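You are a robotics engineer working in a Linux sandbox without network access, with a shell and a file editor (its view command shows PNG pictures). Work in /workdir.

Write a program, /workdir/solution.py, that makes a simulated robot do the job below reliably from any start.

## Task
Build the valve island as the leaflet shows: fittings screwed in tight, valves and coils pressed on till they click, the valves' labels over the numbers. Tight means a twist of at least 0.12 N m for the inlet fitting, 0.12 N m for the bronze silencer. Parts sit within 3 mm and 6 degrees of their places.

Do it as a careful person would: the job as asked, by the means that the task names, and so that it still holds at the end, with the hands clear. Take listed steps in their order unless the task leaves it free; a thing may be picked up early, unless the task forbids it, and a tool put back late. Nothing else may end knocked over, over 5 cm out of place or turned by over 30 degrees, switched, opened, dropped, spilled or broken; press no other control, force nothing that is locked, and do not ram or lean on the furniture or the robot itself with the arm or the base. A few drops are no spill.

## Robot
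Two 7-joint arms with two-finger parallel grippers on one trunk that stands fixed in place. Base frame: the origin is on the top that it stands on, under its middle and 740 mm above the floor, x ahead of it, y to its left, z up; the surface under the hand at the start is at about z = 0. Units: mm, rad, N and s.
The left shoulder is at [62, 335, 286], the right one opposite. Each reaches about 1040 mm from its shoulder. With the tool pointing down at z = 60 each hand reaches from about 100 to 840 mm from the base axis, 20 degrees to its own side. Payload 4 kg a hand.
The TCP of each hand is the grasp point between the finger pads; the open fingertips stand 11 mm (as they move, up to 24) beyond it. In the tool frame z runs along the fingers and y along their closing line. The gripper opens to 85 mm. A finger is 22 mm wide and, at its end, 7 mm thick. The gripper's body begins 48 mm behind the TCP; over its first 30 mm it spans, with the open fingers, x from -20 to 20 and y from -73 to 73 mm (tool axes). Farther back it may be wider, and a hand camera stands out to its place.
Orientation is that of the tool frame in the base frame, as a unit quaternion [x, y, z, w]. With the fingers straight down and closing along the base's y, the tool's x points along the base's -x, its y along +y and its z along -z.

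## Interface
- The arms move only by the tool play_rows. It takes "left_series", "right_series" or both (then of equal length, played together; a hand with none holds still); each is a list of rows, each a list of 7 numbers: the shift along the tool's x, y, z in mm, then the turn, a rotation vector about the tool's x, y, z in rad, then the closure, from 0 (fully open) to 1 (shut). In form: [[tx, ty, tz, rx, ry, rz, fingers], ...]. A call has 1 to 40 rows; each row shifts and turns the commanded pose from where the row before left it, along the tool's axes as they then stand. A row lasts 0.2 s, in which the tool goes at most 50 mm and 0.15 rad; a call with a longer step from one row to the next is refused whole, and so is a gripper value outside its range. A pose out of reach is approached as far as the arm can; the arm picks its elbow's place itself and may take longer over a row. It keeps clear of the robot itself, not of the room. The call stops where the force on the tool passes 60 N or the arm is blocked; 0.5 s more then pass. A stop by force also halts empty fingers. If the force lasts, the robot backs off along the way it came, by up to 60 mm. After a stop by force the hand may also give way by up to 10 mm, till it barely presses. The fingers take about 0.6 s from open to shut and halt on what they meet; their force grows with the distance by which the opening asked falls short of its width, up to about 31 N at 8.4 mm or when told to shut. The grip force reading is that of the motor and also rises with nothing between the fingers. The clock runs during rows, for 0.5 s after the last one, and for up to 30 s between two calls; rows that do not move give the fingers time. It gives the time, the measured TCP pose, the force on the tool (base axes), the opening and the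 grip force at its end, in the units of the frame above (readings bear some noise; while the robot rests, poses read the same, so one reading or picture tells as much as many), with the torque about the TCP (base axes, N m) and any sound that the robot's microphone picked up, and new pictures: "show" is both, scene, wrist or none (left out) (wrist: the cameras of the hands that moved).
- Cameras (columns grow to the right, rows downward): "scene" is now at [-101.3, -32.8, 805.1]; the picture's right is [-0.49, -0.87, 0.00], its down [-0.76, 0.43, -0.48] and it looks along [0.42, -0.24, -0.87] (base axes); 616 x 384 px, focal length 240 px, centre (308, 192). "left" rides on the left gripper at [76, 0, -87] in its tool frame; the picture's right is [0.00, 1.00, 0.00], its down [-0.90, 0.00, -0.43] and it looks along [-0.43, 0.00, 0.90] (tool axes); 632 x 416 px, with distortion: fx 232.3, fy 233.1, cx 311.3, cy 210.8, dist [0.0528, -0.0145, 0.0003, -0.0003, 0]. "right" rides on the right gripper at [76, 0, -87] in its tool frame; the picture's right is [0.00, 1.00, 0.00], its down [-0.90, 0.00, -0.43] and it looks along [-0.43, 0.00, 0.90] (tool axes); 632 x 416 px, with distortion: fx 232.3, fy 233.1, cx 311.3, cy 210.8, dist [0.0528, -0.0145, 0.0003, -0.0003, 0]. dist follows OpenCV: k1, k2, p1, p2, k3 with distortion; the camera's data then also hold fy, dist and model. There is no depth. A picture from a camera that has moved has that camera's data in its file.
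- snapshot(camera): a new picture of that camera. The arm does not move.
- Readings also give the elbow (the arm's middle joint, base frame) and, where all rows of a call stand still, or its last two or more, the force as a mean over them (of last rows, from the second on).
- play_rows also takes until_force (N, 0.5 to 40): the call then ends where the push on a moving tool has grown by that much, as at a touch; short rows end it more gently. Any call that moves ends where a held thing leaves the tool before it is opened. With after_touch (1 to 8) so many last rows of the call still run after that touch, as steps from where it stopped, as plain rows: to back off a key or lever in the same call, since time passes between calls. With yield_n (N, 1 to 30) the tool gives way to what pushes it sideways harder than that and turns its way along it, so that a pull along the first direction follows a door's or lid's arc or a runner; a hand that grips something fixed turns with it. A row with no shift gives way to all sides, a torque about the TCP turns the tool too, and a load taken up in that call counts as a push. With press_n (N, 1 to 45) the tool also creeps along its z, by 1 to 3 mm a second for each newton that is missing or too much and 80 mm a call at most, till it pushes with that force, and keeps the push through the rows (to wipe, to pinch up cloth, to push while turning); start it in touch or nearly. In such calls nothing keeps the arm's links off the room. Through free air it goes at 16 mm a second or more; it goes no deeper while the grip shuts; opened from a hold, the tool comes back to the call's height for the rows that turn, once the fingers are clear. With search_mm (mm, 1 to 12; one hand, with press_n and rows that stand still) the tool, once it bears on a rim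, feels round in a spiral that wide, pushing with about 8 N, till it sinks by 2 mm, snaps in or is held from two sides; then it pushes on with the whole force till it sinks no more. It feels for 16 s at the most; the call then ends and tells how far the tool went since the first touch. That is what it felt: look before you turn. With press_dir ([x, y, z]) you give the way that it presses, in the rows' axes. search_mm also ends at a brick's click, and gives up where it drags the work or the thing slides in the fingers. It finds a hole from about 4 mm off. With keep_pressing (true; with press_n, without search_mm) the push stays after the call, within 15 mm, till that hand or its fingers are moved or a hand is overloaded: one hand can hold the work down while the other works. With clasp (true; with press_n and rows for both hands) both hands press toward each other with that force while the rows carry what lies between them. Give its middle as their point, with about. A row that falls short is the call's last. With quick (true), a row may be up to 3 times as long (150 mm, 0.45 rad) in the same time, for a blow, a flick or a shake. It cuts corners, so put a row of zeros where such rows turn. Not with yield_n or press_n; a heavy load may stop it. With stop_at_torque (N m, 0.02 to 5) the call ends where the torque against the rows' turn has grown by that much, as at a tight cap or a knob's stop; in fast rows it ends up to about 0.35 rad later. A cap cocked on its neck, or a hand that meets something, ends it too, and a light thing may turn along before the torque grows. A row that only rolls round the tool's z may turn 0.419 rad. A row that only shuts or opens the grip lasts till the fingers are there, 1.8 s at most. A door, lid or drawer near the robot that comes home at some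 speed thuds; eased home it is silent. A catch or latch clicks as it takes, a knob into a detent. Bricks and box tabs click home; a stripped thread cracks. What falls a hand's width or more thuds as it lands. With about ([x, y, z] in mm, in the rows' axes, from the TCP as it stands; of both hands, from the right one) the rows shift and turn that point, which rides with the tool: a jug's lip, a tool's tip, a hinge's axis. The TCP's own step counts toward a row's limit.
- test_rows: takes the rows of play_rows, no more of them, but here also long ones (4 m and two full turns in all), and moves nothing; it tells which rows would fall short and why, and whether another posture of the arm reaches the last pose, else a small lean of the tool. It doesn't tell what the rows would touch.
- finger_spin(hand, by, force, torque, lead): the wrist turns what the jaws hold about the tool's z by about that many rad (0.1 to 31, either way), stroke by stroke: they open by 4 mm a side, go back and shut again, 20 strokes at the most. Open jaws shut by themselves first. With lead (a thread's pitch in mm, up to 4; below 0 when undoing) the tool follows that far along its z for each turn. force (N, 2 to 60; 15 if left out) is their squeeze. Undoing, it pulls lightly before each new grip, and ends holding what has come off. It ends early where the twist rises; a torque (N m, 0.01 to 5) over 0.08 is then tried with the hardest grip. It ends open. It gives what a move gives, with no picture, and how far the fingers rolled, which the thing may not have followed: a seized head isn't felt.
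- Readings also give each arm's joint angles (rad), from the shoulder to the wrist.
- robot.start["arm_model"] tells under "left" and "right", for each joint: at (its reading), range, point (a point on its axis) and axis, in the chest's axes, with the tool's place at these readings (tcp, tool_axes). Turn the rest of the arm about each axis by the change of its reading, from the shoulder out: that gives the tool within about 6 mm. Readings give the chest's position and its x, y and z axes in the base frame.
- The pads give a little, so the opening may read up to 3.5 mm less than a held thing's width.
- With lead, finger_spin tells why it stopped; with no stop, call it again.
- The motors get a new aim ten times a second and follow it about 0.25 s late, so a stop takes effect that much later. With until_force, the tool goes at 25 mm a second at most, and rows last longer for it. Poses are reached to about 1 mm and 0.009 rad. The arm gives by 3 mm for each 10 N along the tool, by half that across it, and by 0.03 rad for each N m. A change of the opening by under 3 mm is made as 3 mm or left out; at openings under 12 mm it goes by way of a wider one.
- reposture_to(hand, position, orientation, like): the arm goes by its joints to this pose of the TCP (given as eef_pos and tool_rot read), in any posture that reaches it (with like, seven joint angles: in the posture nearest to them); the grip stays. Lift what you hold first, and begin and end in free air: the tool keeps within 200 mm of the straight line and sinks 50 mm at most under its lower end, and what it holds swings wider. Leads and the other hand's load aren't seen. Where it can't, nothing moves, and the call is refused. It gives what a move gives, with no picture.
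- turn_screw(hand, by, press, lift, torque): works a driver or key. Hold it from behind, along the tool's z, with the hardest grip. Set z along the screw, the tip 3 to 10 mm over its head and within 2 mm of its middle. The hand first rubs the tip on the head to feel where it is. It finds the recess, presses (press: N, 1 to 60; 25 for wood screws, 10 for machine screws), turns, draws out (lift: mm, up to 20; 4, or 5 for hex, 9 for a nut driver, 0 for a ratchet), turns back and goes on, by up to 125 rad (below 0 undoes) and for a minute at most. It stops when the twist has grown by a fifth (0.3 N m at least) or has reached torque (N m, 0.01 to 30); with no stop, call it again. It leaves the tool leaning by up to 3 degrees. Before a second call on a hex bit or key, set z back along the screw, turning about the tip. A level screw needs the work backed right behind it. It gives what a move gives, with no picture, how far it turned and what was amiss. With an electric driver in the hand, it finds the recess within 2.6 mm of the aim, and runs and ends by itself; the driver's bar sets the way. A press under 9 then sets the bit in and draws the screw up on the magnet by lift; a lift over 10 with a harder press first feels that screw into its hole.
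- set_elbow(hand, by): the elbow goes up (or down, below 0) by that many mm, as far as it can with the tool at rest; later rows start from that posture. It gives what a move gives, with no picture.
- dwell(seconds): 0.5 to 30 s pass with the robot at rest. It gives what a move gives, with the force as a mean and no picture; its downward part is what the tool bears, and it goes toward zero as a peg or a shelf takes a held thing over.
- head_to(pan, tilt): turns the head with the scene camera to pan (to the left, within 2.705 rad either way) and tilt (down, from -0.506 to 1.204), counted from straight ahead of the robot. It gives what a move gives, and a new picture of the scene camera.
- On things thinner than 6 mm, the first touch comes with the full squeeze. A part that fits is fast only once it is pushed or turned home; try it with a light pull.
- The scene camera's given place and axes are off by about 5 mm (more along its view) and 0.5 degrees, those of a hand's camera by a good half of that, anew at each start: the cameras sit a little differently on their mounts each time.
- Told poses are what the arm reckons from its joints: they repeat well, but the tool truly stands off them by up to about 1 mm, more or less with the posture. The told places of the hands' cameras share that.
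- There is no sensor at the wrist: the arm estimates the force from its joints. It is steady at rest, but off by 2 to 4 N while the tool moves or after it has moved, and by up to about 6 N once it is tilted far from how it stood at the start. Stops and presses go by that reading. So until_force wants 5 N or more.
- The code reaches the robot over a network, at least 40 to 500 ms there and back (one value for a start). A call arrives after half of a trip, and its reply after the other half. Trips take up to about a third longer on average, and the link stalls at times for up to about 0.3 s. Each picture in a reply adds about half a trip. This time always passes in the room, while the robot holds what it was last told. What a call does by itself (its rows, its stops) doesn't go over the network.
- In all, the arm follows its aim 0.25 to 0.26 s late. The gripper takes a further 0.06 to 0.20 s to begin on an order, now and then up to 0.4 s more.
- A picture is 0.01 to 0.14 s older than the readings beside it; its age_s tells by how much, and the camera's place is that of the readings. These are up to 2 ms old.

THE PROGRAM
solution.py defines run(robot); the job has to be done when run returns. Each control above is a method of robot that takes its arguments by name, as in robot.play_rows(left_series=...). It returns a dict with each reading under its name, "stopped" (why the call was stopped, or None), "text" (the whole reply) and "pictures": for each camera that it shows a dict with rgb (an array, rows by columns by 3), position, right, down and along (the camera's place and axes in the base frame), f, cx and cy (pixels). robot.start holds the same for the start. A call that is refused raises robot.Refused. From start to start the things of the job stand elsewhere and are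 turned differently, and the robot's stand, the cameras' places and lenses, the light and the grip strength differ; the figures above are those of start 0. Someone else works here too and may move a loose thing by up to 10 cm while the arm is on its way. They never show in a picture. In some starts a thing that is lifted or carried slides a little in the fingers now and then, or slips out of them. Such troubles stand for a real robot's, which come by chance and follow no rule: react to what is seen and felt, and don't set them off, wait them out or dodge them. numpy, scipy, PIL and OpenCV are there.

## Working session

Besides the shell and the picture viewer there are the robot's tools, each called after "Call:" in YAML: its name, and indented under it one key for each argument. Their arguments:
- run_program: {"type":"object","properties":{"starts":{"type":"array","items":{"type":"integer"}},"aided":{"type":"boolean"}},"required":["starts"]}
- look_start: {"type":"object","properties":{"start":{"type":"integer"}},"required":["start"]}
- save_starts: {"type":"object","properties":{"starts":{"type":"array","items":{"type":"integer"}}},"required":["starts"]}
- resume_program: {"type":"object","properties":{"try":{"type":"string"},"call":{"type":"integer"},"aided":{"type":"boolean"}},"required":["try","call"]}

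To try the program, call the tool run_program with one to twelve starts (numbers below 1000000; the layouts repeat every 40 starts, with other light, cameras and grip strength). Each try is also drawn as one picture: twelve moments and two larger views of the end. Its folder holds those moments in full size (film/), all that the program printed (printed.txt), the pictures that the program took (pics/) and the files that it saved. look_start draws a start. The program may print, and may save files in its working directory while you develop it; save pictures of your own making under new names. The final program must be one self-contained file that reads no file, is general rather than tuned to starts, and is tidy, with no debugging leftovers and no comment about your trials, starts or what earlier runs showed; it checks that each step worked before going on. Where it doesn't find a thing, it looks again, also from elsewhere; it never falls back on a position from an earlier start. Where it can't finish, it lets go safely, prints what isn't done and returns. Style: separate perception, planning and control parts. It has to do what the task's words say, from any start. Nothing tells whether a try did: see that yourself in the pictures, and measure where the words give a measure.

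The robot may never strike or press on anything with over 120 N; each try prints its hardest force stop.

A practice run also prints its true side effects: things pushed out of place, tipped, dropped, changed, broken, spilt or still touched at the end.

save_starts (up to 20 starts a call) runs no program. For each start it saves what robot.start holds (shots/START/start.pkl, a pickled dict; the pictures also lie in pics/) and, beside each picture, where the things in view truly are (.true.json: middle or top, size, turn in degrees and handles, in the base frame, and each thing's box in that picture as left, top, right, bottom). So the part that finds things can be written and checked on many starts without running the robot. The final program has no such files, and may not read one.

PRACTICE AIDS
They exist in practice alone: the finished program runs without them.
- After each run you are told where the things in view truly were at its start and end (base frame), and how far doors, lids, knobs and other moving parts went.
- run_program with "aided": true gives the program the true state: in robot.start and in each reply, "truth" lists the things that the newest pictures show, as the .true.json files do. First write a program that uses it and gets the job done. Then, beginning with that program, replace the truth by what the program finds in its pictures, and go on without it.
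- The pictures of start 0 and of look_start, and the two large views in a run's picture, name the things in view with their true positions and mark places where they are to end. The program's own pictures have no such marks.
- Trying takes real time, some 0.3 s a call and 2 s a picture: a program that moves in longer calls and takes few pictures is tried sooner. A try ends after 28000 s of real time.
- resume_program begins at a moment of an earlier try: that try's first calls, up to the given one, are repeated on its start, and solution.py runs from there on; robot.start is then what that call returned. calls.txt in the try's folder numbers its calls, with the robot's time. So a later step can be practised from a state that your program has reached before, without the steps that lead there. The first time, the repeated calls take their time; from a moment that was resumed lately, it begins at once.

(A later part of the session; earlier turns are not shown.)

```bash
cd /workdir && cat dev/p5*.py
```

```text
# ======================================================================================
# Planning
# ======================================================================================

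# --- Grasps ---------------------------------------------------------------------------

Grasp = namedtuple("Grasp", "tool width gap toll fits")
"""The tool's pose in a part's frame and the part's width there.

gap is how much wider the fingers come in, toll how much the grasp is shunned,
and fits whether the part can be fitted from it.
"""

HOVER = 65.0
STEEPEST = np.cos(66 * DEG)
WIDE_GAP, NARROW_GAP = 16, 7
HEXAGON_GRIP = THREAD + 3


def pinches(frame, leans, span, depth, width, toll=0.0, fitting=()):
    """Grasps that close along the frame's y on what reaches over a span of its z.

    The hand leans from z towards x, with its camera on either side. The pads stay within
    the span and go no further than depth beyond the axis. From the fitting leans the part can be fitted.
    """
    grasps = []
    for lean, camera in product(leans, (1, -1)):
        sine, cosine = np.sin(lean * DEG), np.cos(lean * DEG)
        approach = -X * sine - Z * cosine
        height = span[0] + 11 * abs(sine) if lean <= 90 else span[1] - 11 * sine
        tip = X * np.sign(lean) * min(11 * abs(cosine) - depth, 0) + Z * height
        tool = frame @ aim(approach, camera * np.cross(Y, -approach), tip - approach * finger_reach(width))
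        grasps.append(Grasp(tool, width, WIDE_GAP, toll + (lean / 30) ** 2 * (lean in fitting), lean in fitting))
    return grasps


def valve_grasps(stems):
    """By the sides of its body, by a stem, and from its top to its base."""
    grasps = [grasp for lean in (0, 15, -15, 30, -30)
              for grasp in pinches(np.eye(4), [lean], (15 - abs(lean) / 5, None), 11, 20, fitting=[lean])]
    for x, side in product(stems, (1, -1)):
        frame, span = shift(x) @ turn(Z, side * 90 * DEG), (VALVE_TOP + 1.5, None)
        grasps += pinches(frame, (25, 35, 45, 55, 65), span, 8, 9) + pinches(frame, (0, 78, 90), span, 8, 9, 0.5)
    for x, side in product((0, -15, -30) if len(stems) == 1 else (0,), (1, -1)):
        frame = shift(x, 0, VALVE_TOP / 2) @ turn(X, side * 90 * DEG)
        grasps += pinches(frame, (0, 25, -25, 45, -45), (-7, None), 11, 26, abs(x) / 30)
    return grasps


def coil_grasps():
    """From any side as it stands, and across its axis as it lies."""
    grasps = [grasp for roll, lean in product(range(0, 360, 30), (0, 15, 30, 45)) if lean or roll < 180
              for grasp in pinches(turn(Z, roll * DEG), [lean], (7 - lean / 12, None), 11, 22, fitting=(0, 15, 30))]
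    return grasps + pinches(np.eye(4), (55, 65, 90, 125, 145), (2, COIL_HEIGHT - 2), 9, 22, 0.5)


def fitting_grasps(head):
    """By the hexagon, and for want of room by the head, by the thread or from end to end."""
    length, head_width = head.high[0, 2], round(2 * head.low[0, 0])
    grasps = [grasp for roll, lean in product(range(0, 360, 30), (0, 15, 30)) if lean or roll < 180
              for grasp in pinches(turn(Z, roll * DEG), [lean], (HEXAGON_GRIP - lean / 15, None), 11, 23, fitting=(0,))]
    grasps += pinches(np.eye(4), (35, 45, 55, 65, 90, 125, 145), (THREAD + 1.5, 30), 9, 23)
    grasps += pinches(np.eye(4), (45, 65, 90), (22, None), 6, head_width, 1.5)
    grasps += pinches(np.eye(4), (92, 115, 135), (None, THREAD - 1), 8, 12, 2.5)
    ends = aim(X, Y, length / 2 * Z)
    return grasps + pinches(ends, (0, 15, -15, 30, -30, 45, -45), (-6, None), 11, round(length), 1.5)


@lru_cache(maxsize=None)
def grasps_of(kind):
    """The plain grasps, and for cramped places the same narrower, shallower or to one side."""
    plain = {"valve": lambda: valve_grasps(kind.stems), "coil": coil_grasps,
             "fitting": lambda: fitting_grasps(kind.shape.solids[-1])}[kind.family]()
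    shifts = [(0, 0), (0, 5)] if kind.family == "valve" else [(0, 0), (6, 0), (-6, 0), (0, 5)]
    return plain + [Grasp(grasp.tool @ shift(aside, 0, -back), grasp.width, NARROW_GAP,
                          grasp.toll + 2 + (abs(aside) + back) / 6, False)
                    for grasp, (aside, back) in product(plain, shifts)]


def grasp_frame(kind, T):
    """A part's pose without the roll that makes no odds: a round part lies with its x axis up."""
    if kind.family == "valve":
        return T
    return aim(T[:3, 2], Z if rest_of(T) == "lying" else X, T[:3, 3])


def regrasped(part, tool):
    """A held part's grasp as it has come out. A part that has tipped much cannot be fitted from it."""
    held, limit = inverse(part.pose) @ tool, 15 if part.kind.family == "fitting" else 40
    return part.grasp._replace(tool=held, fits=part.grasp.fits and -held[2, 2] > np.cos(limit * DEG))


# --- Free room ------------------------------------------------------------------------

def surface(solids, spacing):
    points = [point for solid in solids for point, _, _ in solid.skin(spacing)]
    points += [a + share * (b - a) for solid in solids for a, b, *_ in solid.edges()
               for share in (0, *middles(np.linalg.norm(b - a), spacing), 1)]
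    return np.unique(np.round(np.array(points) / 2), axis=0).astype(np.float32) * 2


@lru_cache(maxsize=None)
def hand_points(opening, spacing=25):
    """Points over the hand's surface, closer together on the fingertips."""
    tips = fingers(opening, [(11, (0, 7), (0, 12))])
    corners = np.vstack([ring for solid in tips for ring in (solid.low, solid.high)])
    return np.vstack([surface(hand_solids(opening) + CAMERA_BODY, spacing), surface(tips, spacing / 2), corners])


@lru_cache(maxsize=None)
def grasping_points(width, gap):
    """Points over the room that the hand takes as it comes in along its axis and shuts."""
    hand, shut = hand_points(width + gap, 12), hand_points(width, 12)
    return np.vstack([shut[shut[:, 2] > 10]] + [hand - back * Z for back in (0, HOVER / 2, HOVER)])


@lru_cache(maxsize=None)
def part_points(kind):
    return surface(kind.shape.solids, 12)


def load_points(kind, grasp):
    """Points over the hand and the part that it holds."""
    return np.vstack([hand_points(grasp.width), carry(inverse(grasp.tool), part_points(kind))])


Route = namedtuple("Route", "rise postures drop")
"""Straight up by rise, from posture to posture by the joints, and straight down by drop."""

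STANCES = [(swivel, wrist) for wrist in (1, -1) for swivel in (0, 0.35, -0.35, 0.7, -0.7)]
MARGIN, LEAST_MARGIN, LOWEST_WAY = 15, 3, 60


def sweep(start, goal):
    """How far the joint that turns most has to turn."""
    return np.abs(goal - start).max(-1)


class Room:
    """The room over the bench as one arm finds it: what it can reach, and by which way."""

    def __init__(self, arm, obstacles, things):
        self.arm, self.floors = arm, {}
        fine = draw_heights(cv2.resize(obstacles, None, fx=5, fy=5, interpolation=cv2.INTER_NEAREST), things)
        tall = cv2.resize(widened(obstacles * (obstacles > 100), 2), None, fx=5, fy=5, interpolation=cv2.INTER_NEAREST)
        self.exact, self.close = np.uint16(fine), np.uint16(np.maximum(widened(fine, 1), tall))
        self.coarse = cv2.dilate(fine, np.ones((5, 5)))[2::5, 2::5].copy()
        self.for_links = widened(self.coarse, 5) + 55

    def fits(self, tool, points, barely=False):
        points = carry(tool, points)
        return bool((points[:, 2] > map_values(self.exact if barely else self.close, points)).all())

    def low_links(self, joints):
        """For each posture, at how many points the links come too near to something."""
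        axes = self.arm.forward(joints)[1]
        spans = [(axes[:, 1], axes[:, 3], (0.5, 0.65, 0.8)), (axes[:, 3], axes[:, 5], (0, 0.2, 0.4, 0.6, 0.8)),
                 (axes[:, 5], axes[:, 6], (0, 0.3, 0.6))]
        points = np.array([a + share * (b - a) for a, b, shares in spans for share in shares])
        return (points[..., 2] < map_values(self.for_links, points)).sum(0)

    def passes(self, start, goal, points, margin=MARGIN):
        """Whether hand, load and links keep clear between two postures, or steadily get clear."""
        if margin not in self.floors:
            self.floors[margin] = np.maximum(widened(self.coarse, margin // 10) + margin, LOWEST_WAY)
        joints = np.linspace(start, goal, 2 + int(np.abs(goal - start) @ (18, 18, 14, 14, 9, 9, 4)))
        tools = np.float32(self.arm.forward(joints)[0])
        points = np.float32(points) @ tools[:, :3, :3].swapaxes(1, 2) + tools[:, None, :3, 3]
        low = (points[..., 2] < map_values(self.floors[margin], points)).sum(1) + self.low_links(joints)
        return not low[-1] and bool((np.diff(low) <= 0).all())

    def postures(self, moves):
        """For each short move (a few tool poses), the cost and the postures of its best stance."""
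        count, length = moves.shape[:2]
        best, postures = np.full(count, np.inf), np.zeros((count, length, 7))
        for swivel, wrist in STANCES:
            toll = 0.8 * swivel ** 2 + 0.6 * (wrist < 0)
            open_ = np.flatnonzero(best > toll)
            joints = self.arm.backward(moves[open_].reshape(-1, 4, 4), swivel, wrist).reshape(-1, length, 7)
            slack = np.minimum(joints - self.arm.limits[:, 0], self.arm.limits[:, 1] - joints).min(1)
            bent = np.abs(joints[..., [3, 5]]).min(1)
            cost = toll + (np.maximum(1 - slack / 0.45, 0) ** 2).sum(1) * 2 + np.maximum(1 - bent / 0.45, 0).sum(1)
            sound = (slack > 0.025).all(1) & (np.ptp(joints, axis=1) < 0.9).all(1) & (bent[:, 0] > 0.2)
            better = sound & (cost < best[open_])
            best[open_[better]], postures[open_[better]] = cost[better], joints[better]
        return best, postures

    def lifts(self, joints):
        """The heights to which the tool can go straight up, each with its posture."""
        heights = np.array([0, 40, 90, 160, 240, 330])
        tool = self.arm.forward(joints)[0][0]
        ways = self.arm.backward(np.array([raised(tool, height) for height in heights]),
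                                 self.arm.swivel(joints), np.sign(joints[5]))
        ways = joints + ways - ways[0]
        sound = (sweep(ways[:-1], ways[1:]) < 0.8) & self.arm.allows(ways[1:], 0.02)
        return [(0, joints)] + list(zip(heights[1:], ways[1:]))[:np.cumprod(sound).sum()]

    def is_open(self, joints, points, barely):
        """Whether a posture can be come to from above."""
        return any(self.passes(high, high, points, LEAST_MARGIN if barely else MARGIN) for _, high in self.lifts(joints))

    def route(self, start, goal, points, margin=MARGIN):
        """The shortest and lowest way from one posture to another, by way of high ones if need be, or None."""
        firsts, lasts = self.lifts(start), self.lifts(goal)
        vias = [(0, np.r_[via[:6], (start[6] + goal[6]) / 2]) for via in self.arm.vias]
        heights, postures = map(np.array, zip(*firsts, *vias, *lasts))
        tolls = 0.004 * self.arm.forward(postures)[0][:, 2, 3] + 0.3 * (heights > 0)
        starts, ends = np.arange(len(firsts)), np.arange(len(postures))[-len(lasts):]

        @lru_cache(maxsize=None)
        def passes(a, b):
            return self.passes(postures[a], postures[b], points, margin)

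        tolls[starts] += [3 * (not passes(k, k)) for k in starts]
        costs = sweep(postures[:, None], postures) + 0.5 + tolls[:, None] + tolls
        costs[:, starts] = costs[ends] = costs[:, [k for k in ends if not passes(k, k)]] = np.inf
        for _ in range(200):
            totals, before, _ = dijkstra(costs, indices=starts, min_only=True, return_predecessors=True)
            way = [ends[totals[ends].argmin()]]
            if np.isinf(totals[way[0]]):
                break
            while before[way[0]] >= 0:
                way.insert(0, before[way[0]])
            blocked = [(a, b) for a, b in zip(way, way[1:]) if not passes(a, b)]
            if not blocked:
                return Route(heights[way[0]], postures[way], heights[way[-1]])
            for a, b in blocked:
                costs[a if passes(b, b) else slice(None), b] = np.inf
        return None


# --- What to do next ------------------------------------------------------------------

Trip = namedtuple("Trip", "hand tool posture points load")
"""Where a hand is to go, with points over all that it moves, and the part that it carries."""
Stage = namedtuple("Stage", "seat places tolls")
"""The poses among which a part may be put next, each with a cost of its own."""
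Offer = namedtuple("Offer", "cost hand grasp postures")
Transfer = namedtuple("Transfer", "cost hand grasp seat place pick_postures put_postures")
Errand = namedtuple("Errand", "part stages transfer")

YAWS = [turn(Z, yaw * DEG) for yaw in range(0, 360, 30)]
SLIGHT_TILT = 3 * DEG


def stage_of(seat, places):
    """A list with the stage of these poses and tolls, empty if there are none."""
    return [Stage(seat, *map(np.array, zip(*places)))] if places else []


def near_moves(tools):
    """Each tool pose with the poses behind it and above it from which it is come to."""
    return np.stack([tools, tools @ shift(z=-HOVER), shift(z=HOVER) @ tools], 1)


def is_steep(tools):
    return -tools[..., 2, 2] > STEEPEST


def in_rack(place):
    return rest_of(place) == "upright" and 1 < place[2, 3] < RACK_TOP


class Planner:
    """Chooses hands, grasps, places and ways, for the bench and the arms as they stand.

    busy is the hand at work; the other one waits in its parked posture.
    """

    def __init__(self, arms, bench, joints, busy):
        self.arms, self.bench, self.joints, self.busy = arms, bench, joints, busy
        self.obstacles, self.rooms, self.to_come = bench.obstacles(), {}, []

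    def after(self, hand, posture):
        """The planner for when that hand has come to that posture."""
        later = copy(self)
        later.joints, later.busy = {**self.joints, hand: posture}, hand
        return later

    def room(self, hand, without=None):
        if (hand, without) not in self.rooms:
            other = next(name for name in HANDS if name != hand)
            posture = self.joints[other] if self.busy is None else self.arms[other].parked(self.joints[other])
            things = self.bench.things(without) + self.bench.robot_body + self.arms[other].outline(posture, 0)
            self.rooms[hand, without] = Room(self.arms[hand], self.obstacles, things + self.to_come)
        return self.rooms[hand, without]

    def effort(self, hand, postures):
        """The cost of getting to these postures, with that of a change of hands."""
        return 0.25 * sweep(self.joints[hand], postures) + 1.2 * (hand != self.busy)

    def route(self, trip, margin=MARGIN):
        return self.room(trip.hand, trip.load).route(self.joints[trip.hand], trip.posture, trip.points, margin)

    def parking(self, hand):
        posture = self.arms[hand].parked(self.joints[hand])
        return Trip(hand, self.arms[hand].forward(posture)[0][0], posture, hand_points(FULL_OPENING), None)

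    def look(self, target, far, facing=None, shun=()):
        """A trip that brings a camera about that far from the target, or None.

        It looks from the side that the target is facing, if given, and not from the sides to shun.
        """
        ray, tools, tolls = unit(HAND_CAMERA[:3, 2] - 0.17 * HAND_CAMERA[:3, 1]), [], []
        for yaw, lean, further in product(YAWS, (0, -20, 20, -35), (1, 1.2, 1.45)):
            T = yaw @ aim(-Z, X) @ turn(Y, lean * DEG)
            back = -T[:3, :3] @ ray
            if facing is None or back @ facing > 0.5:
                tools.append(shift(*(target + back * far * further - carry(T, HAND_CAMERA[:3, 3]))) @ T)
                tolls.append(abs(lean) / 40 + 5 * (further - 1) + 3 * sum(back @ side > 0.8 for side in shun))
        points, trials = hand_points(FULL_OPENING), []
        for hand in HANDS:
            costs, postures = self.room(hand).postures(np.array(tools)[:, None])
            costs += tolls + self.effort(hand, postures[:, 0])
            trials += [(costs[k], Trip(hand, tools[k], postures[k, 0], points, None))
                       for k in np.flatnonzero(np.isfinite(costs))]

        def sees(trip):
            room, eye = self.room(trip.hand), carry(trip.tool, HAND_CAMERA[:3, 3])
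            line = np.linspace(target + 45 * unit(eye - target), eye, 40)
            line = line[map_values(self.bench.seen, line)]
            return room.fits(np.eye(4), line) and room.passes(trip.posture, trip.posture, points)

        trips = (trip for _, trip in sorted(trials, key=lambda trial: trial[0]))
        return next(filter(self.route, islice(filter(sees, trips), 6)), None)

    def spots(self, part, away):
        """Well seen places on the bare mat with room for a part, and how cramped each is."""
        bench = self.bench
        taken = footprint(bench.things(part) + bench.robot_body, 0) | (self.obstacles > 0)
        taken |= widened(self.obstacles, 7) > 100
        free = bench.bare & bench.searched_area() & (bench.sharpness < SHARP) & ~taken & ~around(part.middle, away)
        room = cv2.distanceTransform(np.uint8(free), cv2.DIST_L2, 5) * CELL
        least, spots = part.kind.shape.radius + 12, []
        worth = np.minimum(room, least + 40) - 0.04 * np.linalg.norm(CELLS - bench.manifold[:3, 3], axis=-1)
        worth[room < least] = -np.inf
        while len(spots) < 20 and np.isfinite(worth.max()):
            cell = np.unravel_index(worth.argmax(), MAP_SIZE)
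            spots.append((CELLS[cell], max(1 - (room[cell] - least) / 40, 0)))
            worth[around(CELLS[cell], 90)] = -np.inf
        return spots

    def stages(self, part, seat, away=0):
        """The part's seat, if given, then the places where it may stand, then those where it may lie."""
        kind, bench, stages = part.kind, self.bench, []
        goal = bench.manifold @ seat.place if seat else part.pose
        if seat:
            places = [(goal @ yaw, 0.0) for yaw in YAWS[:1 if kind.family == "valve" else None]]
            if kind.family == "fitting":
                places += [(goal @ turn(side[:3, 0], SLIGHT_TILT) @ yaw, 3.0) for side, yaw in product(YAWS, YAWS[::3])]
            stages += stage_of(seat, places)
        for rest in ("upright", "lying"):
            rests = [grasp_frame(kind, resting) for resting in kind.rests if rest_of(resting) == rest]
            places = self.bench_places(part, rests, goal, away)
            if rest == "upright" and kind.family == "fitting":
                places += [(hole @ yaw, -3.0) for hole, yaw in product(bench.rack_places(), YAWS)]
            stages += stage_of(None, places)
        return stages

    def bench_places(self, part, rests, goal, away=0):
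        """Poses on free spots, each with a toll for being cramped and far from a goal."""
        return [(shift(*spot) @ yaw @ resting, cramped + 0.002 * np.linalg.norm(spot - goal[:3, 3]))
                for (spot, cramped), yaw, resting in product(self.spots(part, away), YAWS, rests)]

    def admits(self, part, hand, grasp, place, postures, gap):
        """Whether hand and arm have room at a place of the part, with the fingers that much wider.

        On the manifold, the fingertips that hold a valve go into the gaps between the stations.
        """
        room, tool, barely = self.room(hand, part), place @ grasp.tool, grasp.gap == NARROW_GAP
        between = part.kind.family == "valve" and grasp.fits and abs(place[2, 3] - DECK) < 3
        return (room.fits(raised(tool, 14 * between), grasping_points(grasp.width, gap), barely)
                and not room.low_links(postures).any()
                and room.is_open(postures[1], hand_points(grasp.width + gap), barely))

    def is_vacant(self, part, place):
        """Whether no other loose part lies at a place, and the mat is bare if it is on the bench."""
        points = carry(place, part_points(part.kind))
        others = [other for other in self.bench.loose() if other is not part and distance(other.pose, place) < 130]
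        return (all(other.kind.shape.depth(carry(inverse(other.pose), points)).min() > 4 for other in others)
                and (points[:, 2].min() > 2.5 or map_values(self.bench.bare, points).all()))

    def offers(self, part, start, stage):
        """The best grasps by which a part can be taken from a pose and might be put at a stage."""
        frame, grasps, offers = grasp_frame(part.kind, start), grasps_of(part.kind), []
        tools = frame @ np.array([grasp.tool for grasp in grasps])
        ups = np.unique(stage.places[:, 2, :3].round(2), axis=0)
        steep = is_steep(tools) & (-ups @ frame[:3, :3].T @ tools[:, :3, 2].T > STEEPEST).any(0)
        chosen = [k for k in np.flatnonzero(steep) if grasps[k].fits or not stage.seat]
        grasps, tools = [grasps[k] for k in chosen], tools[chosen]
        for hand in HANDS if chosen else ():
            costs, postures = self.room(hand, part).postures(near_moves(tools))
            costs += self.effort(hand, postures[:, 1]) + 1.5 * (1 + tools[:, 2, 2])
            costs += [grasp.toll + 1.5 * part.failures[hand, id(grasp)] for grasp in grasps]
            sound = (Offer(costs[k], hand, grasps[k], postures[k]) for k in np.argsort(costs) if np.isfinite(costs[k])
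                     and self.admits(part, hand, grasps[k], frame, postures[k], grasps[k].gap))
            offers += islice(sound, 8 if stage.seat else 6)
        return offers

    def transfers(self, part, offers, stage):
        """The transfers to a stage for which there is reach and room, the cheapest first."""
        trials = []
        for cost, hand, grasp, here in offers:
            tools = stage.places @ grasp.tool
            steep = np.flatnonzero(is_steep(tools) & (grasp.fits or not stage.seat))
            costs, postures = self.room(hand, part).postures(near_moves(tools[steep]))
            costs += cost + stage.tolls[steep] + 0.25 * sweep(here[2], postures[:, 2]) + 1.5 * (1 + tools[steep, 2, 2])
            trials += [Transfer(total, hand, grasp, stage.seat, stage.places[k], here, there)
                       for total, k, there in zip(costs, steep, postures) if np.isfinite(total)]
        for transfer in sorted(trials, key=lambda trial: trial.cost)[:600]:
            if self.has_room(part, transfer):
                yield transfer

    def has_room(self, part, transfer):
        _, hand, grasp, _, place, _, postures = transfer
        return self.admits(part, hand, grasp, place, postures, NARROW_GAP) and self.is_vacant(part, place)

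    def cheapest(self, part, offers, stages):
        """The cheapest transfer to the last stage, counting the way on through the others, or None."""
        found, tried = [], []
        for transfer in self.transfers(part, offers, stages[-1]):
            cost, hand, grasp, _, place, here, there = transfer
            frame = grasp_frame(part.kind, place)
            if len(stages) > 1 and any(np.allclose(frame, other) for other in tried):
                continue
            tried.append(frame)
            if len(stages) > 1:
                later = self.after(hand, there[1])
                onward = later.cheapest(part, later.offers(part, place, stages[-2]), stages[:-1])
                cost += onward.cost if onward else np.inf
            if np.isfinite(cost) and self.room(hand, part).route(here[2], there[2], load_points(part.kind, grasp)):
                found.append(transfer._replace(cost=cost))
            if len(found) > 3 * (len(stages) == 2) or len(tried) > 24:
                break
        return min(found, key=lambda transfer: transfer.cost, default=None)

    def transfer(self, part, stages):
        """The transfer that brings a part to the earliest stage that it can, or None."""
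        options = (self.cheapest(part, self.offers(part, part.pose, stages[k]), stages[:k + 1])
                   for k in range(len(stages)))
        return next(filter(None, options), None)

    def delivery(self, part, stages):
        """Where a part in the hand goes: as far as can be, else anywhere, at worst as it hangs; None if nowhere."""
        offers = [Offer(0.0, part.hand, part.grasp, np.tile(self.joints[part.hand], (3, 1)))]
        hanging = shift(*-part.middle[:2], -carry(part.pose, part.kind.shape.corners)[:, 2].min()) @ part.pose
        resorts = stages[1:] + stage_of(None, self.bench_places(part, [hanging], part.pose))
        choices = [stages[:k + 1] for k in range(len(stages))] + [[stage] for stage in resorts]
        return next(filter(None, (self.cheapest(part, offers, chosen) for chosen in choices)), None)

    def removal(self, part):
        """The errand of putting a part down further off, or None."""
        for stage in self.stages(part, None, away=150):
            transfer = self.transfer(part, [stage])
            if transfer:
                return Errand(part, [stage], transfer)
        return None

    def clearing(self, part):
        """The removal of a loose neighbour of a hemmed-in part, or None."""
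        gaps = {other: np.linalg.norm(other.middle - part.middle) for other in self.bench.loose() if other is not part}
        return next(filter(None, (self.removal(other) for other in sorted(gaps, key=gaps.get) if gaps[other] < 130)), None)

    def gets_hemmed_in(self, part):
        """Whether the parts that are fitted before it will make a part much harder to take."""
        turn_comes = max(k for k, seat in enumerate(SEATS) if seat.kind is part.kind)
        later = copy(self)
        later.rooms, later.to_come = {}, [(seat.kind.shape, self.bench.manifold @ seat.place) for seat in SEATS[:turn_comes]]
        if all(distance(part.pose, T) > 140 for _, T in later.to_come):
            return False
        stages = self.stages(part, None)
        now, then = (min((offer.cost for stage in stages for offer in planner.offers(part, part.pose, stage)), default=np.inf)
                     for planner in (self, later))
        return then > now + 2
```

```bash
cd /workdir && cat dev/p7*.py
```

```text
# ======================================================================================
# The job
# ======================================================================================

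class Pilot:
    """Gets the arms about, one at a time."""

    def __init__(self, rig, bench):
        self.rig, self.bench, self.busy = rig, bench, None

    def planner(self):
        return Planner(self.rig.arms, self.bench, {hand: self.rig.joints(hand) for hand in HANDS}, self.busy)

    def drive(self, trip):
        """Makes a trip, with more room or by feel if the robot refuses the way, and with less room if there is none."""
        for margin, insist in ((MARGIN, False), (50, False), (MARGIN, True), (LEAST_MARGIN, True)):
            route = self.planner().route(trip, margin)
            if route:
                with suppress(Refusal):
                    return self.rig.follow(trip.hand, route, trip.tool, insist)
        raise Setback(f"no way was found for the {trip.hand} arm")

    def park(self, hand):
        self.drive(self.planner().parking(hand))

    def travel(self, trip):
        if self.busy not in (None, trip.hand):
            self.park(self.busy)
        self.busy = trip.hand
        self.drive(trip)


class Scout:
    """Takes pictures where they are wanted and keeps the bench up to date."""

    def __init__(self, rig, bench, pilot):
        self.rig, self.bench, self.pilot, self.scene_mat = rig, bench, pilot, None
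        self.cameras = {hand: HandCamera() for hand in HANDS}
        for hand in HANDS:
            self.cameras[hand].learn(rig.state["pictures"][hand], rig.width(hand))

    def robot_outline(self, looking=None):
        """The robot's shapes, but for the hand that is looking."""
        return self.bench.robot_body + [link for hand, arm in self.rig.arms.items() for link
                                        in arm.outline(self.rig.joints(hand), 12)[:3 if hand == looking else None]]

    def scene_view(self, picture):
        view = View(picture, told_camera(picture), self.robot_outline(), self.bench.things(), self.scene_mat)
        self.scene_mat = view.mat
        self.bench.carve(view)
        return view

    def glance(self):
        """Sees from the head whether anything big has been moved."""
        self.scene_view(self.rig.picture("scene"))

    def hand_view(self, hand):
        """A new picture from a hand, and that hand's pose as it was taken."""
        picture, camera, width = self.rig.picture(hand), self.cameras[hand], self.rig.width(hand)
        camera.learn(picture, width)
        tool = told_camera(picture) @ inverse(HAND_CAMERA)
        tool[:3, 3] = self.rig.tool(hand)[:3, 3]
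        robot = [(hand_outline(round(width)), tool)] + self.robot_outline(hand)
        view = View(picture, tool @ camera.place, robot, self.bench.things(), camera.mat)
        camera.mat = view.mat
        return view, tool

    def view_after(self, trip):
        if not trip:
            raise Setback("no place was found to look from")
        self.pilot.travel(trip)
        self.rig.grip(trip.hand, FULL_OPENING)
        return self.hand_view(trip.hand)[0]

    def look(self, target, far, **wishes):
        return self.view_after(self.pilot.planner().look(target, far, **wishes))

    def find_manifold(self):
        """Clears the head's view, finds the manifold roughly from there and exactly from a hand."""
        bench = self.bench
        self.scene_view(self.rig.state["pictures"]["scene"])
        for hand in HANDS:
            self.pilot.park(hand)
        self.pilot.busy = "right"
        for pan in (self.rig.state["head pan, tilt"][0], 0.0, 0.6, -0.6):
            rough, score = find_block(self.scene_view(self.rig.turn_head(pan)), MANIFOLD, (300, 0), 550)
            if score < 0.4:
                continue
            bench.manifold, target, sides = rough, carry(rough, DECK * Z), []
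            self.scene_view(self.rig.turn_head(bearing(target + 300 * X)))
            for _ in range(3):
                view = self.look(target, 250, shun=sides)
                sides.append(unit(view.eye - target))
                fitted, support = fit_block(view, MANIFOLD, find_block(view, MANIFOLD, target, 30)[0])
                if support > 0.45:
                    bench.manifold = fitted
                    return bench.absorb(view)
            bench.manifold = None
        raise Setback("the manifold was not found")

    def scan(self, area, far, done):
        """Looks at an area of the bench, from the manifold outward, until done or all of it is seen."""
        bench, wanted, failures = self.bench, far / 182, 0
        nearness = np.exp(-np.linalg.norm(CELLS - bench.manifold[:3, 3], axis=-1) / 250)
        for _ in range(30):
            unseen = np.float32(area() & (bench.sharpness > wanted))
            if done() or unseen.sum() < 4 or failures > 5:
                return
            worth = cv2.GaussianBlur(unseen, (0, 0), 0.025 * far) * unseen * nearness
            target = CELLS[np.unravel_index(worth.argmax(), MAP_SIZE)]
            try:
                bench.absorb(self.look(target + 10 * Z, far))
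            except Setback:
                failures += 1
            bench.sharpness[around(target, 50) & (bench.sharpness > wanted)] = wanted

    def survey(self):
        """Looks wherever something unknown lies, until the rack and all the parts are known."""
        bench = self.bench

        def done():
            return bench.rack is not None and not bench.missing() and not bench.unsure()

        for area, far in ((bench.sighted_strays, 300), (bench.sighted_strays, 200), (bench.unexplained, 300)):
            self.scan(area, far, done)

    def search_near(self, kind):
        """Looks for a missing part where something unknown lies, then on the island and the rack."""
        bench, missing = self.bench, self.bench.missing().count(kind)

        def found():
            return bench.missing().count(kind) < max(missing, 1)

        for area in (bench.sighted_strays, bench.unexplained):
            self.scan(area, 300, found)
        places = [carry(bench.manifold, (0, y, DECK + 15)) for y in (-85, 85)] + [T[:3, 3] for T in bench.rack_places()[1:2]]
        for place in places:
            with suppress(Setback):
                views = []
                while len(views) < 2 and not found():
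                    views.append(self.look(place, 220, shun=[unit(view.eye - place) for view in views]))
                    bench.absorb(views[-1])
                if not found():
                    bench.discover_fallen(views, kind, place)

    def search(self, kind):
        """Looks everywhere, and more than once, until a loose part of a kind is known."""
        bench = self.bench
        for _ in range(2):
            self.search_near(kind)
            for area, far in ((bench.strays, 200), (bench.searched_area, 300), (bench.searched_area, 200)):
                self.scan(area, far, lambda: bench.loose(kind))
            if bench.loose(kind):
                return
            bench.sharpness[:] = np.inf
            self.glance()
        raise Stuck(f"no {kind.name} was found")

    def read_label(self, part):
        """Looks at whichever end of a valve is easier to see."""
        planner = self.pilot.planner()
        trips = [planner.look(carry(part.pose, (41 * end, 0, 17)), 170, facing=end * part.pose[:3, 0])
                 for end in (-1, 1)]
        part.label_looks += 1
        self.bench.absorb(self.view_after(min(filter(None, trips), default=None,
                                              key=lambda trip: planner.effort(trip.hand, trip.posture))))


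ENTRY = {"valve": PIN_HEIGHT, "coil": STEM_TOP - VALVE_TOP, "fitting": THREAD}
PRESS_FORCES = {"valve": (27, 34), "coil": (18, 27, 35)}
STRAINS = {"valve": [(0, 0), (0, 4), (0, -4), (0, 8), (0, -8), (6, 0), (-6, 0)], "coil": [(0, 0)]}
TORQUE, PITCH, LEAST_TURN = 0.2, 1.5, 12.0
ATTEMPTS = 24


class Fitter:
    """Takes parts, carries them, and puts them down or fastens them."""

    def __init__(self, rig, bench, pilot, scout):
        self.rig, self.bench, self.pilot, self.scout = rig, bench, pilot, scout

    def holds(self, part):
        return abs(self.rig.width(part.hand) - part.grasp.width) < 3.5

    def check_hold(self, part):
        if not self.holds(part):
            raise Setback(f"the {part.kind.name} is not between the fingers")

    def take(self, part, transfer):
        """Picks a part up after a last look at it."""
        hand, grasp, rig, bench = transfer.hand, transfer.grasp, self.rig, self.bench
        planned, opening = grasp_frame(part.kind, part.pose) @ grasp.tool, grasp.width + grasp.gap
        rig.grip(hand, opening)
        self.pilot.travel(Trip(hand, planned @ shift(z=-HOVER), transfer.pick_postures[1], hand_points(opening), None))
        part.scale = np.inf
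        if part not in bench.absorb(self.scout.hand_view(hand)[0]):
            bench.forget(part)
            raise Setback(f"the {part.kind.name} is not where it was")
        frame = grasp_frame(part.kind, part.pose)
        tool = frame @ grasp.tool
        if (distance(tool, planned) > 15 or angle_between(tool, planned) > 0.3
                or not self.pilot.planner().admits(part, hand, grasp, frame, transfer.pick_postures, grasp.gap)):
            raise Setback(f"the {part.kind.name} wants another grasp")
        rig.glide(hand, tool @ shift(z=-48))
        if rig.feel(hand, tool) > 3:
            raise Setback(f"the fingers met something by the {part.kind.name}")
        rig.grip(hand, 0)
        offset = carry(inverse(tool), rig.tool(hand)[:3, 3]) * (1, 0, 1)
        part.hand, part.grasp = hand, grasp._replace(tool=grasp.tool @ shift(*offset))
        self.check_hold(part)
        bench.lift(part)
        rig.glide(hand, raised(tool, HOVER), 20)

    def deliver(self, part, stages):
        """Carries the held part as far through the stages as can be, and puts it there."""
        hand, kind = part.hand, part.kind
        for _ in range(4):
            transfer = self.pilot.planner().delivery(part, stages)
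            if not transfer:
                break
            self.pilot.travel(Trip(hand, raised(transfer.place @ part.grasp.tool, HOVER), transfer.put_postures[2],
                                   load_points(kind, part.grasp), part))
            self.check_hold(part)
            part.pose = self.rig.tool(hand) @ inverse(part.grasp.tool)
            view, tool = self.scout.hand_view(hand)
            part.pose = locate_in_hand(view, kind, tool, part.grasp)
            turned = part.read_label(view)
            part.grasp = regrasped(part, tool)
            self.bench.absorb(view)
            transfer = transfer._replace(grasp=part.grasp, place=self.exact_place(view, transfer))
            if not turned and (part.grasp.fits or not transfer.seat) and self.pilot.planner().has_room(part, transfer):
                return self.put(part, transfer.place, transfer.seat)
        raise Setback(f"no place was found for the {kind.name}")

    def exact_place(self, view, transfer):
        bench = self.bench
        if transfer.seat:
            return locate_seat(view, bench, MANIFOLD) @ inverse(bench.manifold) @ transfer.place
        if in_rack(transfer.place):
            return locate_seat(view, bench, RACK) @ inverse(bench.rack) @ transfer.place
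        return transfer.place

    def put(self, part, place, seat):
        """Lowers the held part to a place, fastens it if that is its seat, lets go and looks."""
        hand, kind = part.hand, part.kind
        self.set_down(part, place, ENTRY[kind.family] if seat or in_rack(place) else 0.0)
        if seat and (self.screw_in if kind.family == "fitting" else self.press_on)(part, place):
            part.seat, place = seat, self.bench.manifold @ seat.place
        self.let_go(part, place)
        if part not in self.bench.absorb(self.scout.hand_view(hand)[0]) and not part.seat:
            raise Setback(f"the {kind.name} does not sit as it was put")

    def set_down(self, part, place, entry):
        """Lowers the held part until it bears on something, and into a hole or on to a stem if it has that far to enter."""
        hand, rig, tool = part.hand, self.rig, place @ part.grasp.tool
        rig.glide(hand, raised(tool, HOVER - 12))
        rig.glide(hand, raised(tool, entry + 14), 15)
        rig.sounds.clear()
        if rig.feel(hand, raised(tool, -2)) < 1.2:
            rig.feel(hand, raised(tool, -8), 1.5)
        self.check_hold(part)
        slips_in = entry and part.kind.family != "valve"
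        if slips_in and rig.height(hand) - tool[2, 3] > (2 if in_rack(place) else entry - 2.5):
            rig.probe(hand)
        if rig.height(hand) - tool[2, 3] > entry + (-1.5 if slips_in else 9):
            raise Setback(f"the {part.kind.name} did not get down to its place")

    def press_on(self, part, place):
        """Presses the held part home, straining to and fro if need be, until it clicks."""
        family = part.kind.family
        pushes = product(PRESS_FORCES[family], [self.bench.manifold[:3, :2] @ strain for strain in STRAINS[family]])
        if not self.rig.press(part.hand, pushes):
            raise Setback(f"the {part.kind.name} did not click")
        return True

    def screw_in(self, part, place):
        """Centres the hand on the fitting that it has put in its port and turns it; returns whether it is tight.

        A fitting that is tight too soon is cocked, and is screwed out again.
        """
        hand, rig, tool, turned = part.hand, self.rig, self.rig.tool(part.hand), 0.0
        foot, axis = carry(tool, inverse(part.grasp.tool)[:3, 3]), place[:3, 2]
        rig.grip(hand, part.grasp.width + NARROW_GAP)
        rig.glide(hand, aim(-axis, tool[:3, 0], foot + axis * (HEXAGON_GRIP + finger_reach(part.grasp.width))), 4)
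        for _ in range(4):
            angle, is_tight = rig.spin(hand, 31, torque=TORQUE, lead=PITCH)
            turned += angle
            if is_tight and turned < LEAST_TURN:
                rig.spin(hand, -turned - 7, torque=2 * TORQUE, lead=-PITCH)
            if is_tight:
                return turned >= LEAST_TURN
        return False

    def let_go(self, part, place):
        hand, rig = part.hand, self.rig
        rig.grip(hand, max(rig.width(hand), part.grasp.width + NARROW_GAP))
        part.hand, part.pose, part.scale = None, place, np.inf
        rig.glide(hand, rig.aims[hand] @ shift(z=-HOVER), 22)

    def recover(self):
        """After a setback: gets the hand clear, and looks where a part has left it."""
        rig, hand, part = self.rig, self.pilot.busy, self.bench.held()
        if part and self.holds(part):
            rig.slide(hand, raised(rig.aims[hand], max(130 - rig.height(hand), 0)), 20)
            return
        if part:
            part.hand, part.pose = None, rig.tool(hand)
            self.bench.forget(part)
        if rig.closures[hand] == 1:
            rig.grip(hand, rig.width(hand) + WIDE_GAP)
        if rig.height(hand) < 100:
            rig.slide(hand, rig.aims[hand] @ shift(z=-50), 20)
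        self.bench.absorb(self.scout.hand_view(hand)[0])

    def put_away(self):
        """Sets a part that is still held down on the bench, or failing that on what is under it."""
        part = self.bench.held()
        if part:
            with suppress(Setback):
                self.deliver(part, self.pilot.planner().stages(part, None))
        if part and part.hand:
            self.rig.feel(part.hand, raised(self.rig.aims[part.hand], -self.rig.height(part.hand)))
            self.let_go(part, self.rig.tool(part.hand) @ inverse(part.grasp.tool))


class Job:
    """Looks, plans and moves in turn until every seat has its part."""

    def __init__(self, robot):
        self.rig = Rig(robot)
        self.bench = Bench([(MAST, np.eye(4))] + [(COLUMN, shift(*arm.foot)) for arm in self.rig.arms.values()])
        self.pilot = Pilot(self.rig, self.bench)
        self.scout = Scout(self.rig, self.bench, self.pilot)
        self.fitter = Fitter(self.rig, self.bench, self.pilot, self.scout)

    def move(self, errand):
        part, stages, transfer = errand
        try:
            self.fitter.take(part, transfer)
            self.fitter.deliver(part, stages)
        except Setback:
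            part.failures[transfer.hand, id(transfer.grasp)] += 1
            raise

    def advance(self, seat):
        """Brings a part a step nearer to a seat, or makes room for that."""
        bench, held = self.bench, self.bench.held()
        if held:
            held.failures["delivery"] += 1
            again = held.kind is seat.kind and held.failures["delivery"] % 2
            return self.fitter.deliver(held, self.pilot.planner().stages(held, seat if again else None))
        self.scout.glance()
        if not bench.loose(seat.kind):
            self.scout.search(seat.kind)
        while bench.lost:
            self.scout.search_near(bench.lost.pop())
        planner, tool = self.pilot.planner(), self.rig.tool(self.pilot.busy)
        for part in bench.loose():
            errand = not part.is_vetted and part.kind is not seat.kind and planner.gets_hemmed_in(part) and planner.removal(part)
            part.is_vetted = part.kind is not seat.kind
            if errand:
                return self.move(errand)
        parts = sorted(bench.loose(seat.kind), key=lambda part: (
            part.failures.total() // 2, part.middle[2] < DECK, rest_of(part.pose) != "upright", distance(part.pose, tool)))
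        for part in parts:
            stages = planner.stages(part, seat)
            transfer = planner.transfer(part, stages)
            if transfer and transfer.seat and part.label < 0.9 and part.label_looks < 2:
                return self.scout.read_label(part)
            if transfer:
                return self.move(Errand(part, stages, transfer))
        errand = next(filter(None, map(planner.clearing, parts)), None)
        if errand:
            return self.move(errand)
        for part in parts[:1]:
            bench.absorb(self.scout.look(part.middle, 200))
        raise Setback(f"no {seat.kind.name} can be brought to its seat")

    def fill(self, seat):
        for _ in range(ATTEMPTS):
            try:
                self.advance(seat)
            except Setback as setback:
                print("Setback:", setback)
                with suppress(Setback):
                    self.fitter.recover()
            if self.bench.is_filled(seat):
                return print(f"The {seat.name} is fitted.")
        raise Stuck(f"too many setbacks with the {seat.name}")

    def build(self):
        self.scout.find_manifold()
        self.scout.survey()
        for seat in SEATS:
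            self.fill(seat)

    def finish(self):
        """Leaves the hands empty and clear of the work."""
        with suppress(Setback):
            self.fitter.put_away()
        with suppress(Setback):
            self.pilot.park(self.pilot.busy or "right")


def run(robot):
    job = Job(robot)
    try:
        job.build()
    except (Setback, Stuck) as reason:
        print("Gave up:", reason)
    job.finish()
    undone = [seat.name for seat in SEATS if not job.bench.is_filled(seat)]
    print("Not done: " + ", ".join(undone) if undone else "The valve island is built.")
```

```bash
cd /workdir && cat dev/p6*.py dev/z_debug.py
```

```text
# ======================================================================================
# Control
# ======================================================================================

class Setback(Exception):
    """A step did not go as planned; the job goes on from what is then seen."""


class Refusal(Setback):
    """The robot refused a call and did not move."""


class Stuck(Exception):
    """The job cannot be finished."""


class Rig:
    """The robot's controls, with its newest readings and the poses last asked of its hands."""

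    def __init__(self, robot):
        self.robot, self.state, self.sounds = robot, robot.start, []
        chest = pose(np.array(self.state["chest axes"]).T, self.state["chest position"])
        self.arms = {hand: Arm(self.state["arm_model"][hand], chest) for hand in HANDS}
        self.aims = {hand: self.tool(hand) for hand in HANDS}
        self.closures = dict.fromkeys(HANDS, 0.0)

    def tool(self, hand):
        return pose(Rotation.from_quat(self.state[hand + "_tool_rot"]).as_matrix(), self.state[hand + "_eef_pos"])

    def height(self, hand):
        return self.state[hand + "_eef_pos"][2]

    def joints(self, hand):
        return np.array(self.state[hand + "_joint angles"])

    def width(self, hand):
        return float(np.clip(self.state[hand + "_width"], 0, FULL_OPENING))

    def clicked(self):
        return any(word in str(sound) for sound in self.sounds for word in ("snap", "click"))

    def call(self, control, **arguments):
        try:
            reply = getattr(self.robot, control)(**arguments)
        except self.robot.Refused as refusal:
            raise Refusal(f"{control} was refused: {refusal}") from None
        self.state = {**self.state, "stopped": None, **reply}
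        self.sounds += [reply["heard"]] if "heard" in reply else []
        return reply

    def picture(self, camera):
        return self.call("snapshot", camera=camera)["pictures"][camera]

    def turn_head(self, pan):
        return self.call("head_to", pan=pan, tilt=self.state["head pan, tilt"][1])["pictures"]["scene"]

    def arrive(self, hand, goal):
        """Notes where the hand is now aimed; returns whether that is the goal."""
        tool = self.tool(hand)
        there = not self.state["stopped"] and distance(tool, goal) < 5 and angle_between(tool, goal) < 0.04
        self.aims[hand] = goal if there else tool
        return there

    def slide(self, hand, goal, step=40.0, **options):
        """Moves the tool straight towards a pose, by that many mm a row; returns whether it got there."""
        start = self.aims[hand]
        count = int(max(distance(start, goal) / step, angle_between(start, goal) / 0.12)) + 1
        way = [blend(start, goal, k / count) for k in range(count + 1)]
        rows = [[*(inverse(a) @ b)[:3, 3].tolist(), *rotation_between(a, b).tolist(), self.closures[hand]]
                for a, b in zip(way, way[1:])]
        for first in range(0, count, 40):
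            self.call("play_rows", **{hand + "_series": rows[first:first + 40]}, **options)
            if not self.arrive(hand, way[min(first + 40, count)]):
                return False
        return True

    def glide(self, hand, goal, step=40.0, **options):
        """Moves the tool straight to a pose, with a second go if it fell short and nothing stopped it."""
        for _ in range(2):
            if self.slide(hand, goal, step, **options):
                return
            if self.state["stopped"]:
                break
        raise Setback(f"the {hand} hand fell short: {self.state['stopped'] or 'out of reach'}")

    def feel(self, hand, goal, step=4.0):
        """Moves gently towards a pose until the hand bears on something; returns how far it fell short."""
        for _ in range(4):
            before = self.tool(hand)
            if self.slide(hand, goal, step, until_force=7) or distance(self.tool(hand), before) < 1.5:
                break
        return distance(self.tool(hand), goal)

    def stay(self, hand, count=1, **options):
        return self.call("play_rows", **{hand + "_series": [[0.0] * 6 + [self.closures[hand]]] * count}, **options)

    def grip(self, hand, opening):
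        closure = 1 - min(opening / FULL_OPENING, 1.0)
        if closure != self.closures[hand]:
            self.closures[hand] = closure
            self.stay(hand)

    def swing(self, hand, start, goal, tool, insist):
        """Goes from posture to posture by the joints, in halves where the robot won't go in one.

        If it is to insist, it feels its way through short stretches that the robot refuses.
        """
        tools = self.arms[hand].forward(np.linspace(start, goal, 13))[0]
        way, end = tools[:, :3, 3], tools[-1] if tool is None else tool
        stray = np.linalg.norm(way - np.linspace(way[0], way[-1], 13), axis=1).max()
        if stray < 130 and way[:, 2].min() > min(way[0, 2], way[-1, 2]) - 25:
            try:
                return self.reposture(hand, goal, end)
            except Refusal:
                if sweep(start, goal) < 1 and not insist:
                    raise
        if sweep(start, goal) < 0.35:
            return self.glide(hand, end, 5, until_force=15)
        self.swing(hand, start, (start + goal) / 2, None, insist)
        self.swing(hand, (start + goal) / 2, goal, tool, insist)

    def reposture(self, hand, goal, tool):
        self.call("reposture_to", hand=hand, position=tool[:3, 3].tolist(),
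                  orientation=Rotation.from_matrix(tool[:3, :3]).as_quat().tolist(), like=goal.tolist())
        if not self.arrive(hand, tool) or np.abs(self.joints(hand) - goal)[[3, 5]].max() > 0.5:
            raise Setback(f"the {hand} arm did not reach its posture: {self.state['stopped']}")

    def follow(self, hand, route, tool, insist):
        """Takes a hand along a route that ends at that tool pose."""
        rise, postures, drop = route
        if rise:
            self.glide(hand, raised(self.aims[hand], rise))
        for k in range(1, len(postures)):
            self.swing(hand, postures[k - 1], postures[k], raised(tool, drop) if k == len(postures) - 1 else None, insist)
        if drop:
            self.glide(hand, tool, 25)

    def probe(self, hand):
        """Feels round for the hole under the held thing and pushes it in lightly."""
        self.stay(hand, 6, press_n=10, press_dir=(-self.aims[hand][2, :3]).tolist(), search_mm=4)
        self.aims[hand] = self.tool(hand)

    def press(self, hand, pushes):
        """Pushes straight down until something clicks, then eases off; returns whether it clicked.

        Each push is a force and a level offset to which the hand strains meanwhile.
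        """
        axes, strained = self.aims[hand][:3, :3], np.zeros(3)

        def push(force, offset):
            count = int(np.ceil(np.linalg.norm(offset - strained) / 0.75))
            steps = [(offset - strained) @ axes / max(count, 1)] * count + [np.zeros(3)] * max(2, 6 - count)
            rows = [[*step.tolist(), 0.0, 0.0, 0.0, self.closures[hand]] for step in steps]
            self.call("play_rows", **{hand + "_series": rows}, press_n=force, press_dir=(-axes[2]).tolist())
            return offset

        for force, offset in pushes:
            strained = push(force, offset)
            if self.clicked() or self.state["stopped"]:
                break
        push(3, np.zeros(3))
        self.aims[hand] = self.tool(hand)
        return self.clicked()

    def spin(self, hand, angle, **options):
        """Turns the held thing along its thread; returns how far it went and whether the torque was reached."""
        reply = self.call("finger_spin", hand=hand, by=angle, force=25, **options)
        self.aims[hand], self.closures[hand] = self.tool(hand), 1 - self.width(hand) / FULL_OPENING
        return abs(reply.get("fingers rolled", 0)), "torque asked for" in (reply["stopped"] or "")




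# ---- development only ----
import pickle, time, os
np.set_printoptions(precision=1,suppress=True,linewidth=200)
_START=int(os.getcwd().split('start')[-1]) if 'start' in os.getcwd() else 0
_LOG=open('log.txt','w',buffering=1); _N=[0]; _JOB=[None]; _print=print
def log(*a): _print(*a,file=_LOG)
def print(*a):
    log('>>',*a)
    if str(a[0]).startswith(('Gave','The valve island')): _print(' '.join(map(str,a))[:110])
def _pp(T): return '%s z%s x%.0f'%(T[:3,3],np.round(T[:3,2],2).tolist(),bearing(T[:3,0])/DEG)
_call=Rig.call
def call(self,control,**k):
    h=k.get('hand') or k.get('camera') or ('left' if 'left_series' in k else 'right')
    try: r=_call(self,control,**k)
    except Refusal as e:
        log('  REFUSED',h,str(e)[:200],self.state[h+'_eef_pos'],self.joints(h).round(2).tolist(),np.round(k.get('position',0)).tolist(),np.round(k.get('like',0),2).tolist()); raise
    _N[0]+=1
    ex={a:b for a,b in r.items() if not a.startswith(('right joints','left joints','left_','right_','chest','head','time','text','stopped','pictures','truth','hardest','stops so'))}
    opt={a:b for a,b in k.items() if a in('until_force','press_n','search_mm','torque')}
    if control not in('snapshot','head_to') and h in HANDS: log(' ',_N[0],'%.0f'%r['time'],control[:4],h[0],np.array(r[h+'_eef_pos']),'w',r[h+'_width'],'F',r[h+'_contact_force'],*([opt] if opt else []),*([r['stopped'][:130]] if r['stopped'] else []),*([ex] if ex else []),*([r[h+'_joint angles'][6]] if control=='finger_spin' else []))
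    return r
Rig.call=call
def _dump(b): return dict(manifold=b.manifold,rack=b.rack,ceiling=b.ceiling.astype(np.uint16),bare=b.bare,seen=b.seen,sharp=b.sharpness.astype(np.float16),
        parts=[(p.kind.name,p.pose,p.seat and p.seat.name,p.hand,p.label,p.scale) for p in b.parts],merits=[p.merit for p in b.parts],grasp=b.held() and tuple(b.held().grasp))
_hv=Scout.hand_view
def hand_view(self,hand):
    v,tool=_hv(self,hand); st=self.rig.state; pic=dict(st['pictures'][hand]); pic['rgb']=cv2.imencode('.png',np.ascontiguousarray(pic['rgb'][...,:3]))[1]
    pickle.dump(dict(pic=pic,hand=hand,tool=tool,camera=v.camera,mat=v.known_mat,width=self.rig.width(hand),joints={h:self.rig.joints(h) for h in HANDS},truth=st.get('truth'),**_dump(self.bench)),open('v%04d.pkl'%_N[0],'wb'))
    log(' ',_N[0],'view',hand[0],v.eye,'cpu %.0f'%time.process_time())
    return v,tool
Scout.hand_view=hand_view
def _wrap(cls,name,before=None,after=None):
    f=getattr(cls,name)
    def g(*a,**k):
        if before: before(*a,**k)
        r=f(*a,**k)
        if after: after(r,*a,**k)
        return r
    setattr(cls,name,g)
_wrap(Fitter,'take',lambda j,p,t: log('TAKE',p.kind.name,_pp(p.pose),t.hand,'tool',_pp(grasp_frame(p.kind,p.pose)@t.grasp.tool),'w',t.grasp.width,t.grasp.gap,'->','seat' if t.seat else rest_of(t.place),t.place[:3,3],'label %.1f'%p.label,'cpu %.0f'%time.process_time()))
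_wrap(Fitter,'put',lambda j,p,pl,s: log('PUT',p.kind.name,_pp(pl),'tool',_pp(pl@p.grasp.tool),s and s.name))
_wrap(Bench,'discover',after=lambda r,b,v,d: (r or d) and log('    found',[(p.kind.name,rest_of(p.pose)[0],p.middle[:2].round().tolist(),round(float(p.merit),2)) for p in r],'doubted',[(p.kind.name,p.middle[:2].round().tolist()) for p in d]))
_wrap(Bench,'forget',lambda b,p: log('    forget',p.kind.name,p.middle))
_wrap(Fitter,'exact_place',after=lambda r,j,v,t: log('    place off',r[:3,3]-t.place[:3,3]))
_wrap(Scout,'survey',after=lambda r,s: (pickle.dump(_dump(s.bench),open('bench.pkl','wb')),log('SURVEY missing',[k.name for k in s.bench.missing()],'rack',s.bench.rack is not None,'t',s.rig.state['time'])))
_lih=locate_in_hand
def locate_in_hand(view,kind,tool,grasp):
    T=_lih(view,kind,tool,grasp); held=inverse(grasp.tool); H=inverse(tool)@T; m=kind.shape.middle; v=copy(view); v.robot,v.things=[(finger_outline(grasp.width),tool)],[]; s=Sighting(v,kind,T)
    log('    in hand',carry(H,m)-carry(held,m),'tip %.0f'%(np.arcsin(np.cross(held[:3,2],H[:3,2])[1])/DEG),'paint %.2f edge %.2f share %.2f'%(s.paint,s.edge,s.share)); return T
_wrap(Bench,'discover_fallen',after=lambda r,b,v,k,c: log('    FALLEN',k.name,c,[(_pp(p.pose),round(float(p.merit),2)) for p in b.loose(k) if p.middle[2]>16+10*(k.family=='valve')]))
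_wrap(Planner,'gets_hemmed_in',after=lambda r,P,p: r and log('    HEMMED',p.kind.name,p.middle))
_wrap(Scout,'search_near',lambda s,k: log('SEARCH',k.name))
if _START//1000==6:
    _rng=np.random.default_rng(_START); _dropped=set(); _put=Fitter.put
    def put(self,part,place,seat):
        if seat and seat.name not in _dropped and (part.kind is not COIL or _rng.random()<0.7):
            _dropped.add(seat.name); h=part.hand; d=_rng.normal(size=3)*(15,15,0)+(0,0,_rng.uniform(0,30))
            self.rig.glide(h,shift(*d)@self.rig.aims[h]); log('FORCED DROP',seat.name,d); self.rig.grip(h,45); self.rig.stay(h,8); self.rig.grip(h,0); self.check_hold(part)
        return _put(self,part,place,seat)
    Fitter.put=put
_wrap(Job,'__init__',after=lambda r,j,robot: _JOB.__setitem__(0,j))
_run=run
def run(robot):
    try: _run(robot)
    finally: log('END cpu %.0f'%time.process_time())
if _START//1000==1: SEATS[:]=[SEATS[k] for k in (3,4,9,10,11)]
if _START//1000==2: SEATS[:]=[SEATS[k] for k in (1,)]
if _START//1000==3 or _START//500==13: SEATS[:]=SEATS[3:]
if _START//1000==4: SEATS[:]=[]
if _START//500==12: SEATS[:]=SEATS[:7]
if _START//1000==6:
    _fill=Job.fill; ATTEMPTS=9
    def fill(self,seat):
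        if seat.kind is COIL and not any(p.seat and p.kind.stems and abs(p.seat.place[1,3]-seat.place[1,3])<1 for p in self.bench.parts): return
        try: _fill(self,seat)
        except Stuck as e: print('Gave up',seat.name,e)
    Job.fill=fill
    def search(self,kind):
        self.search_near(kind)
        if not self.bench.loose(kind): raise Stuck('not found')
    Scout.search=search
```

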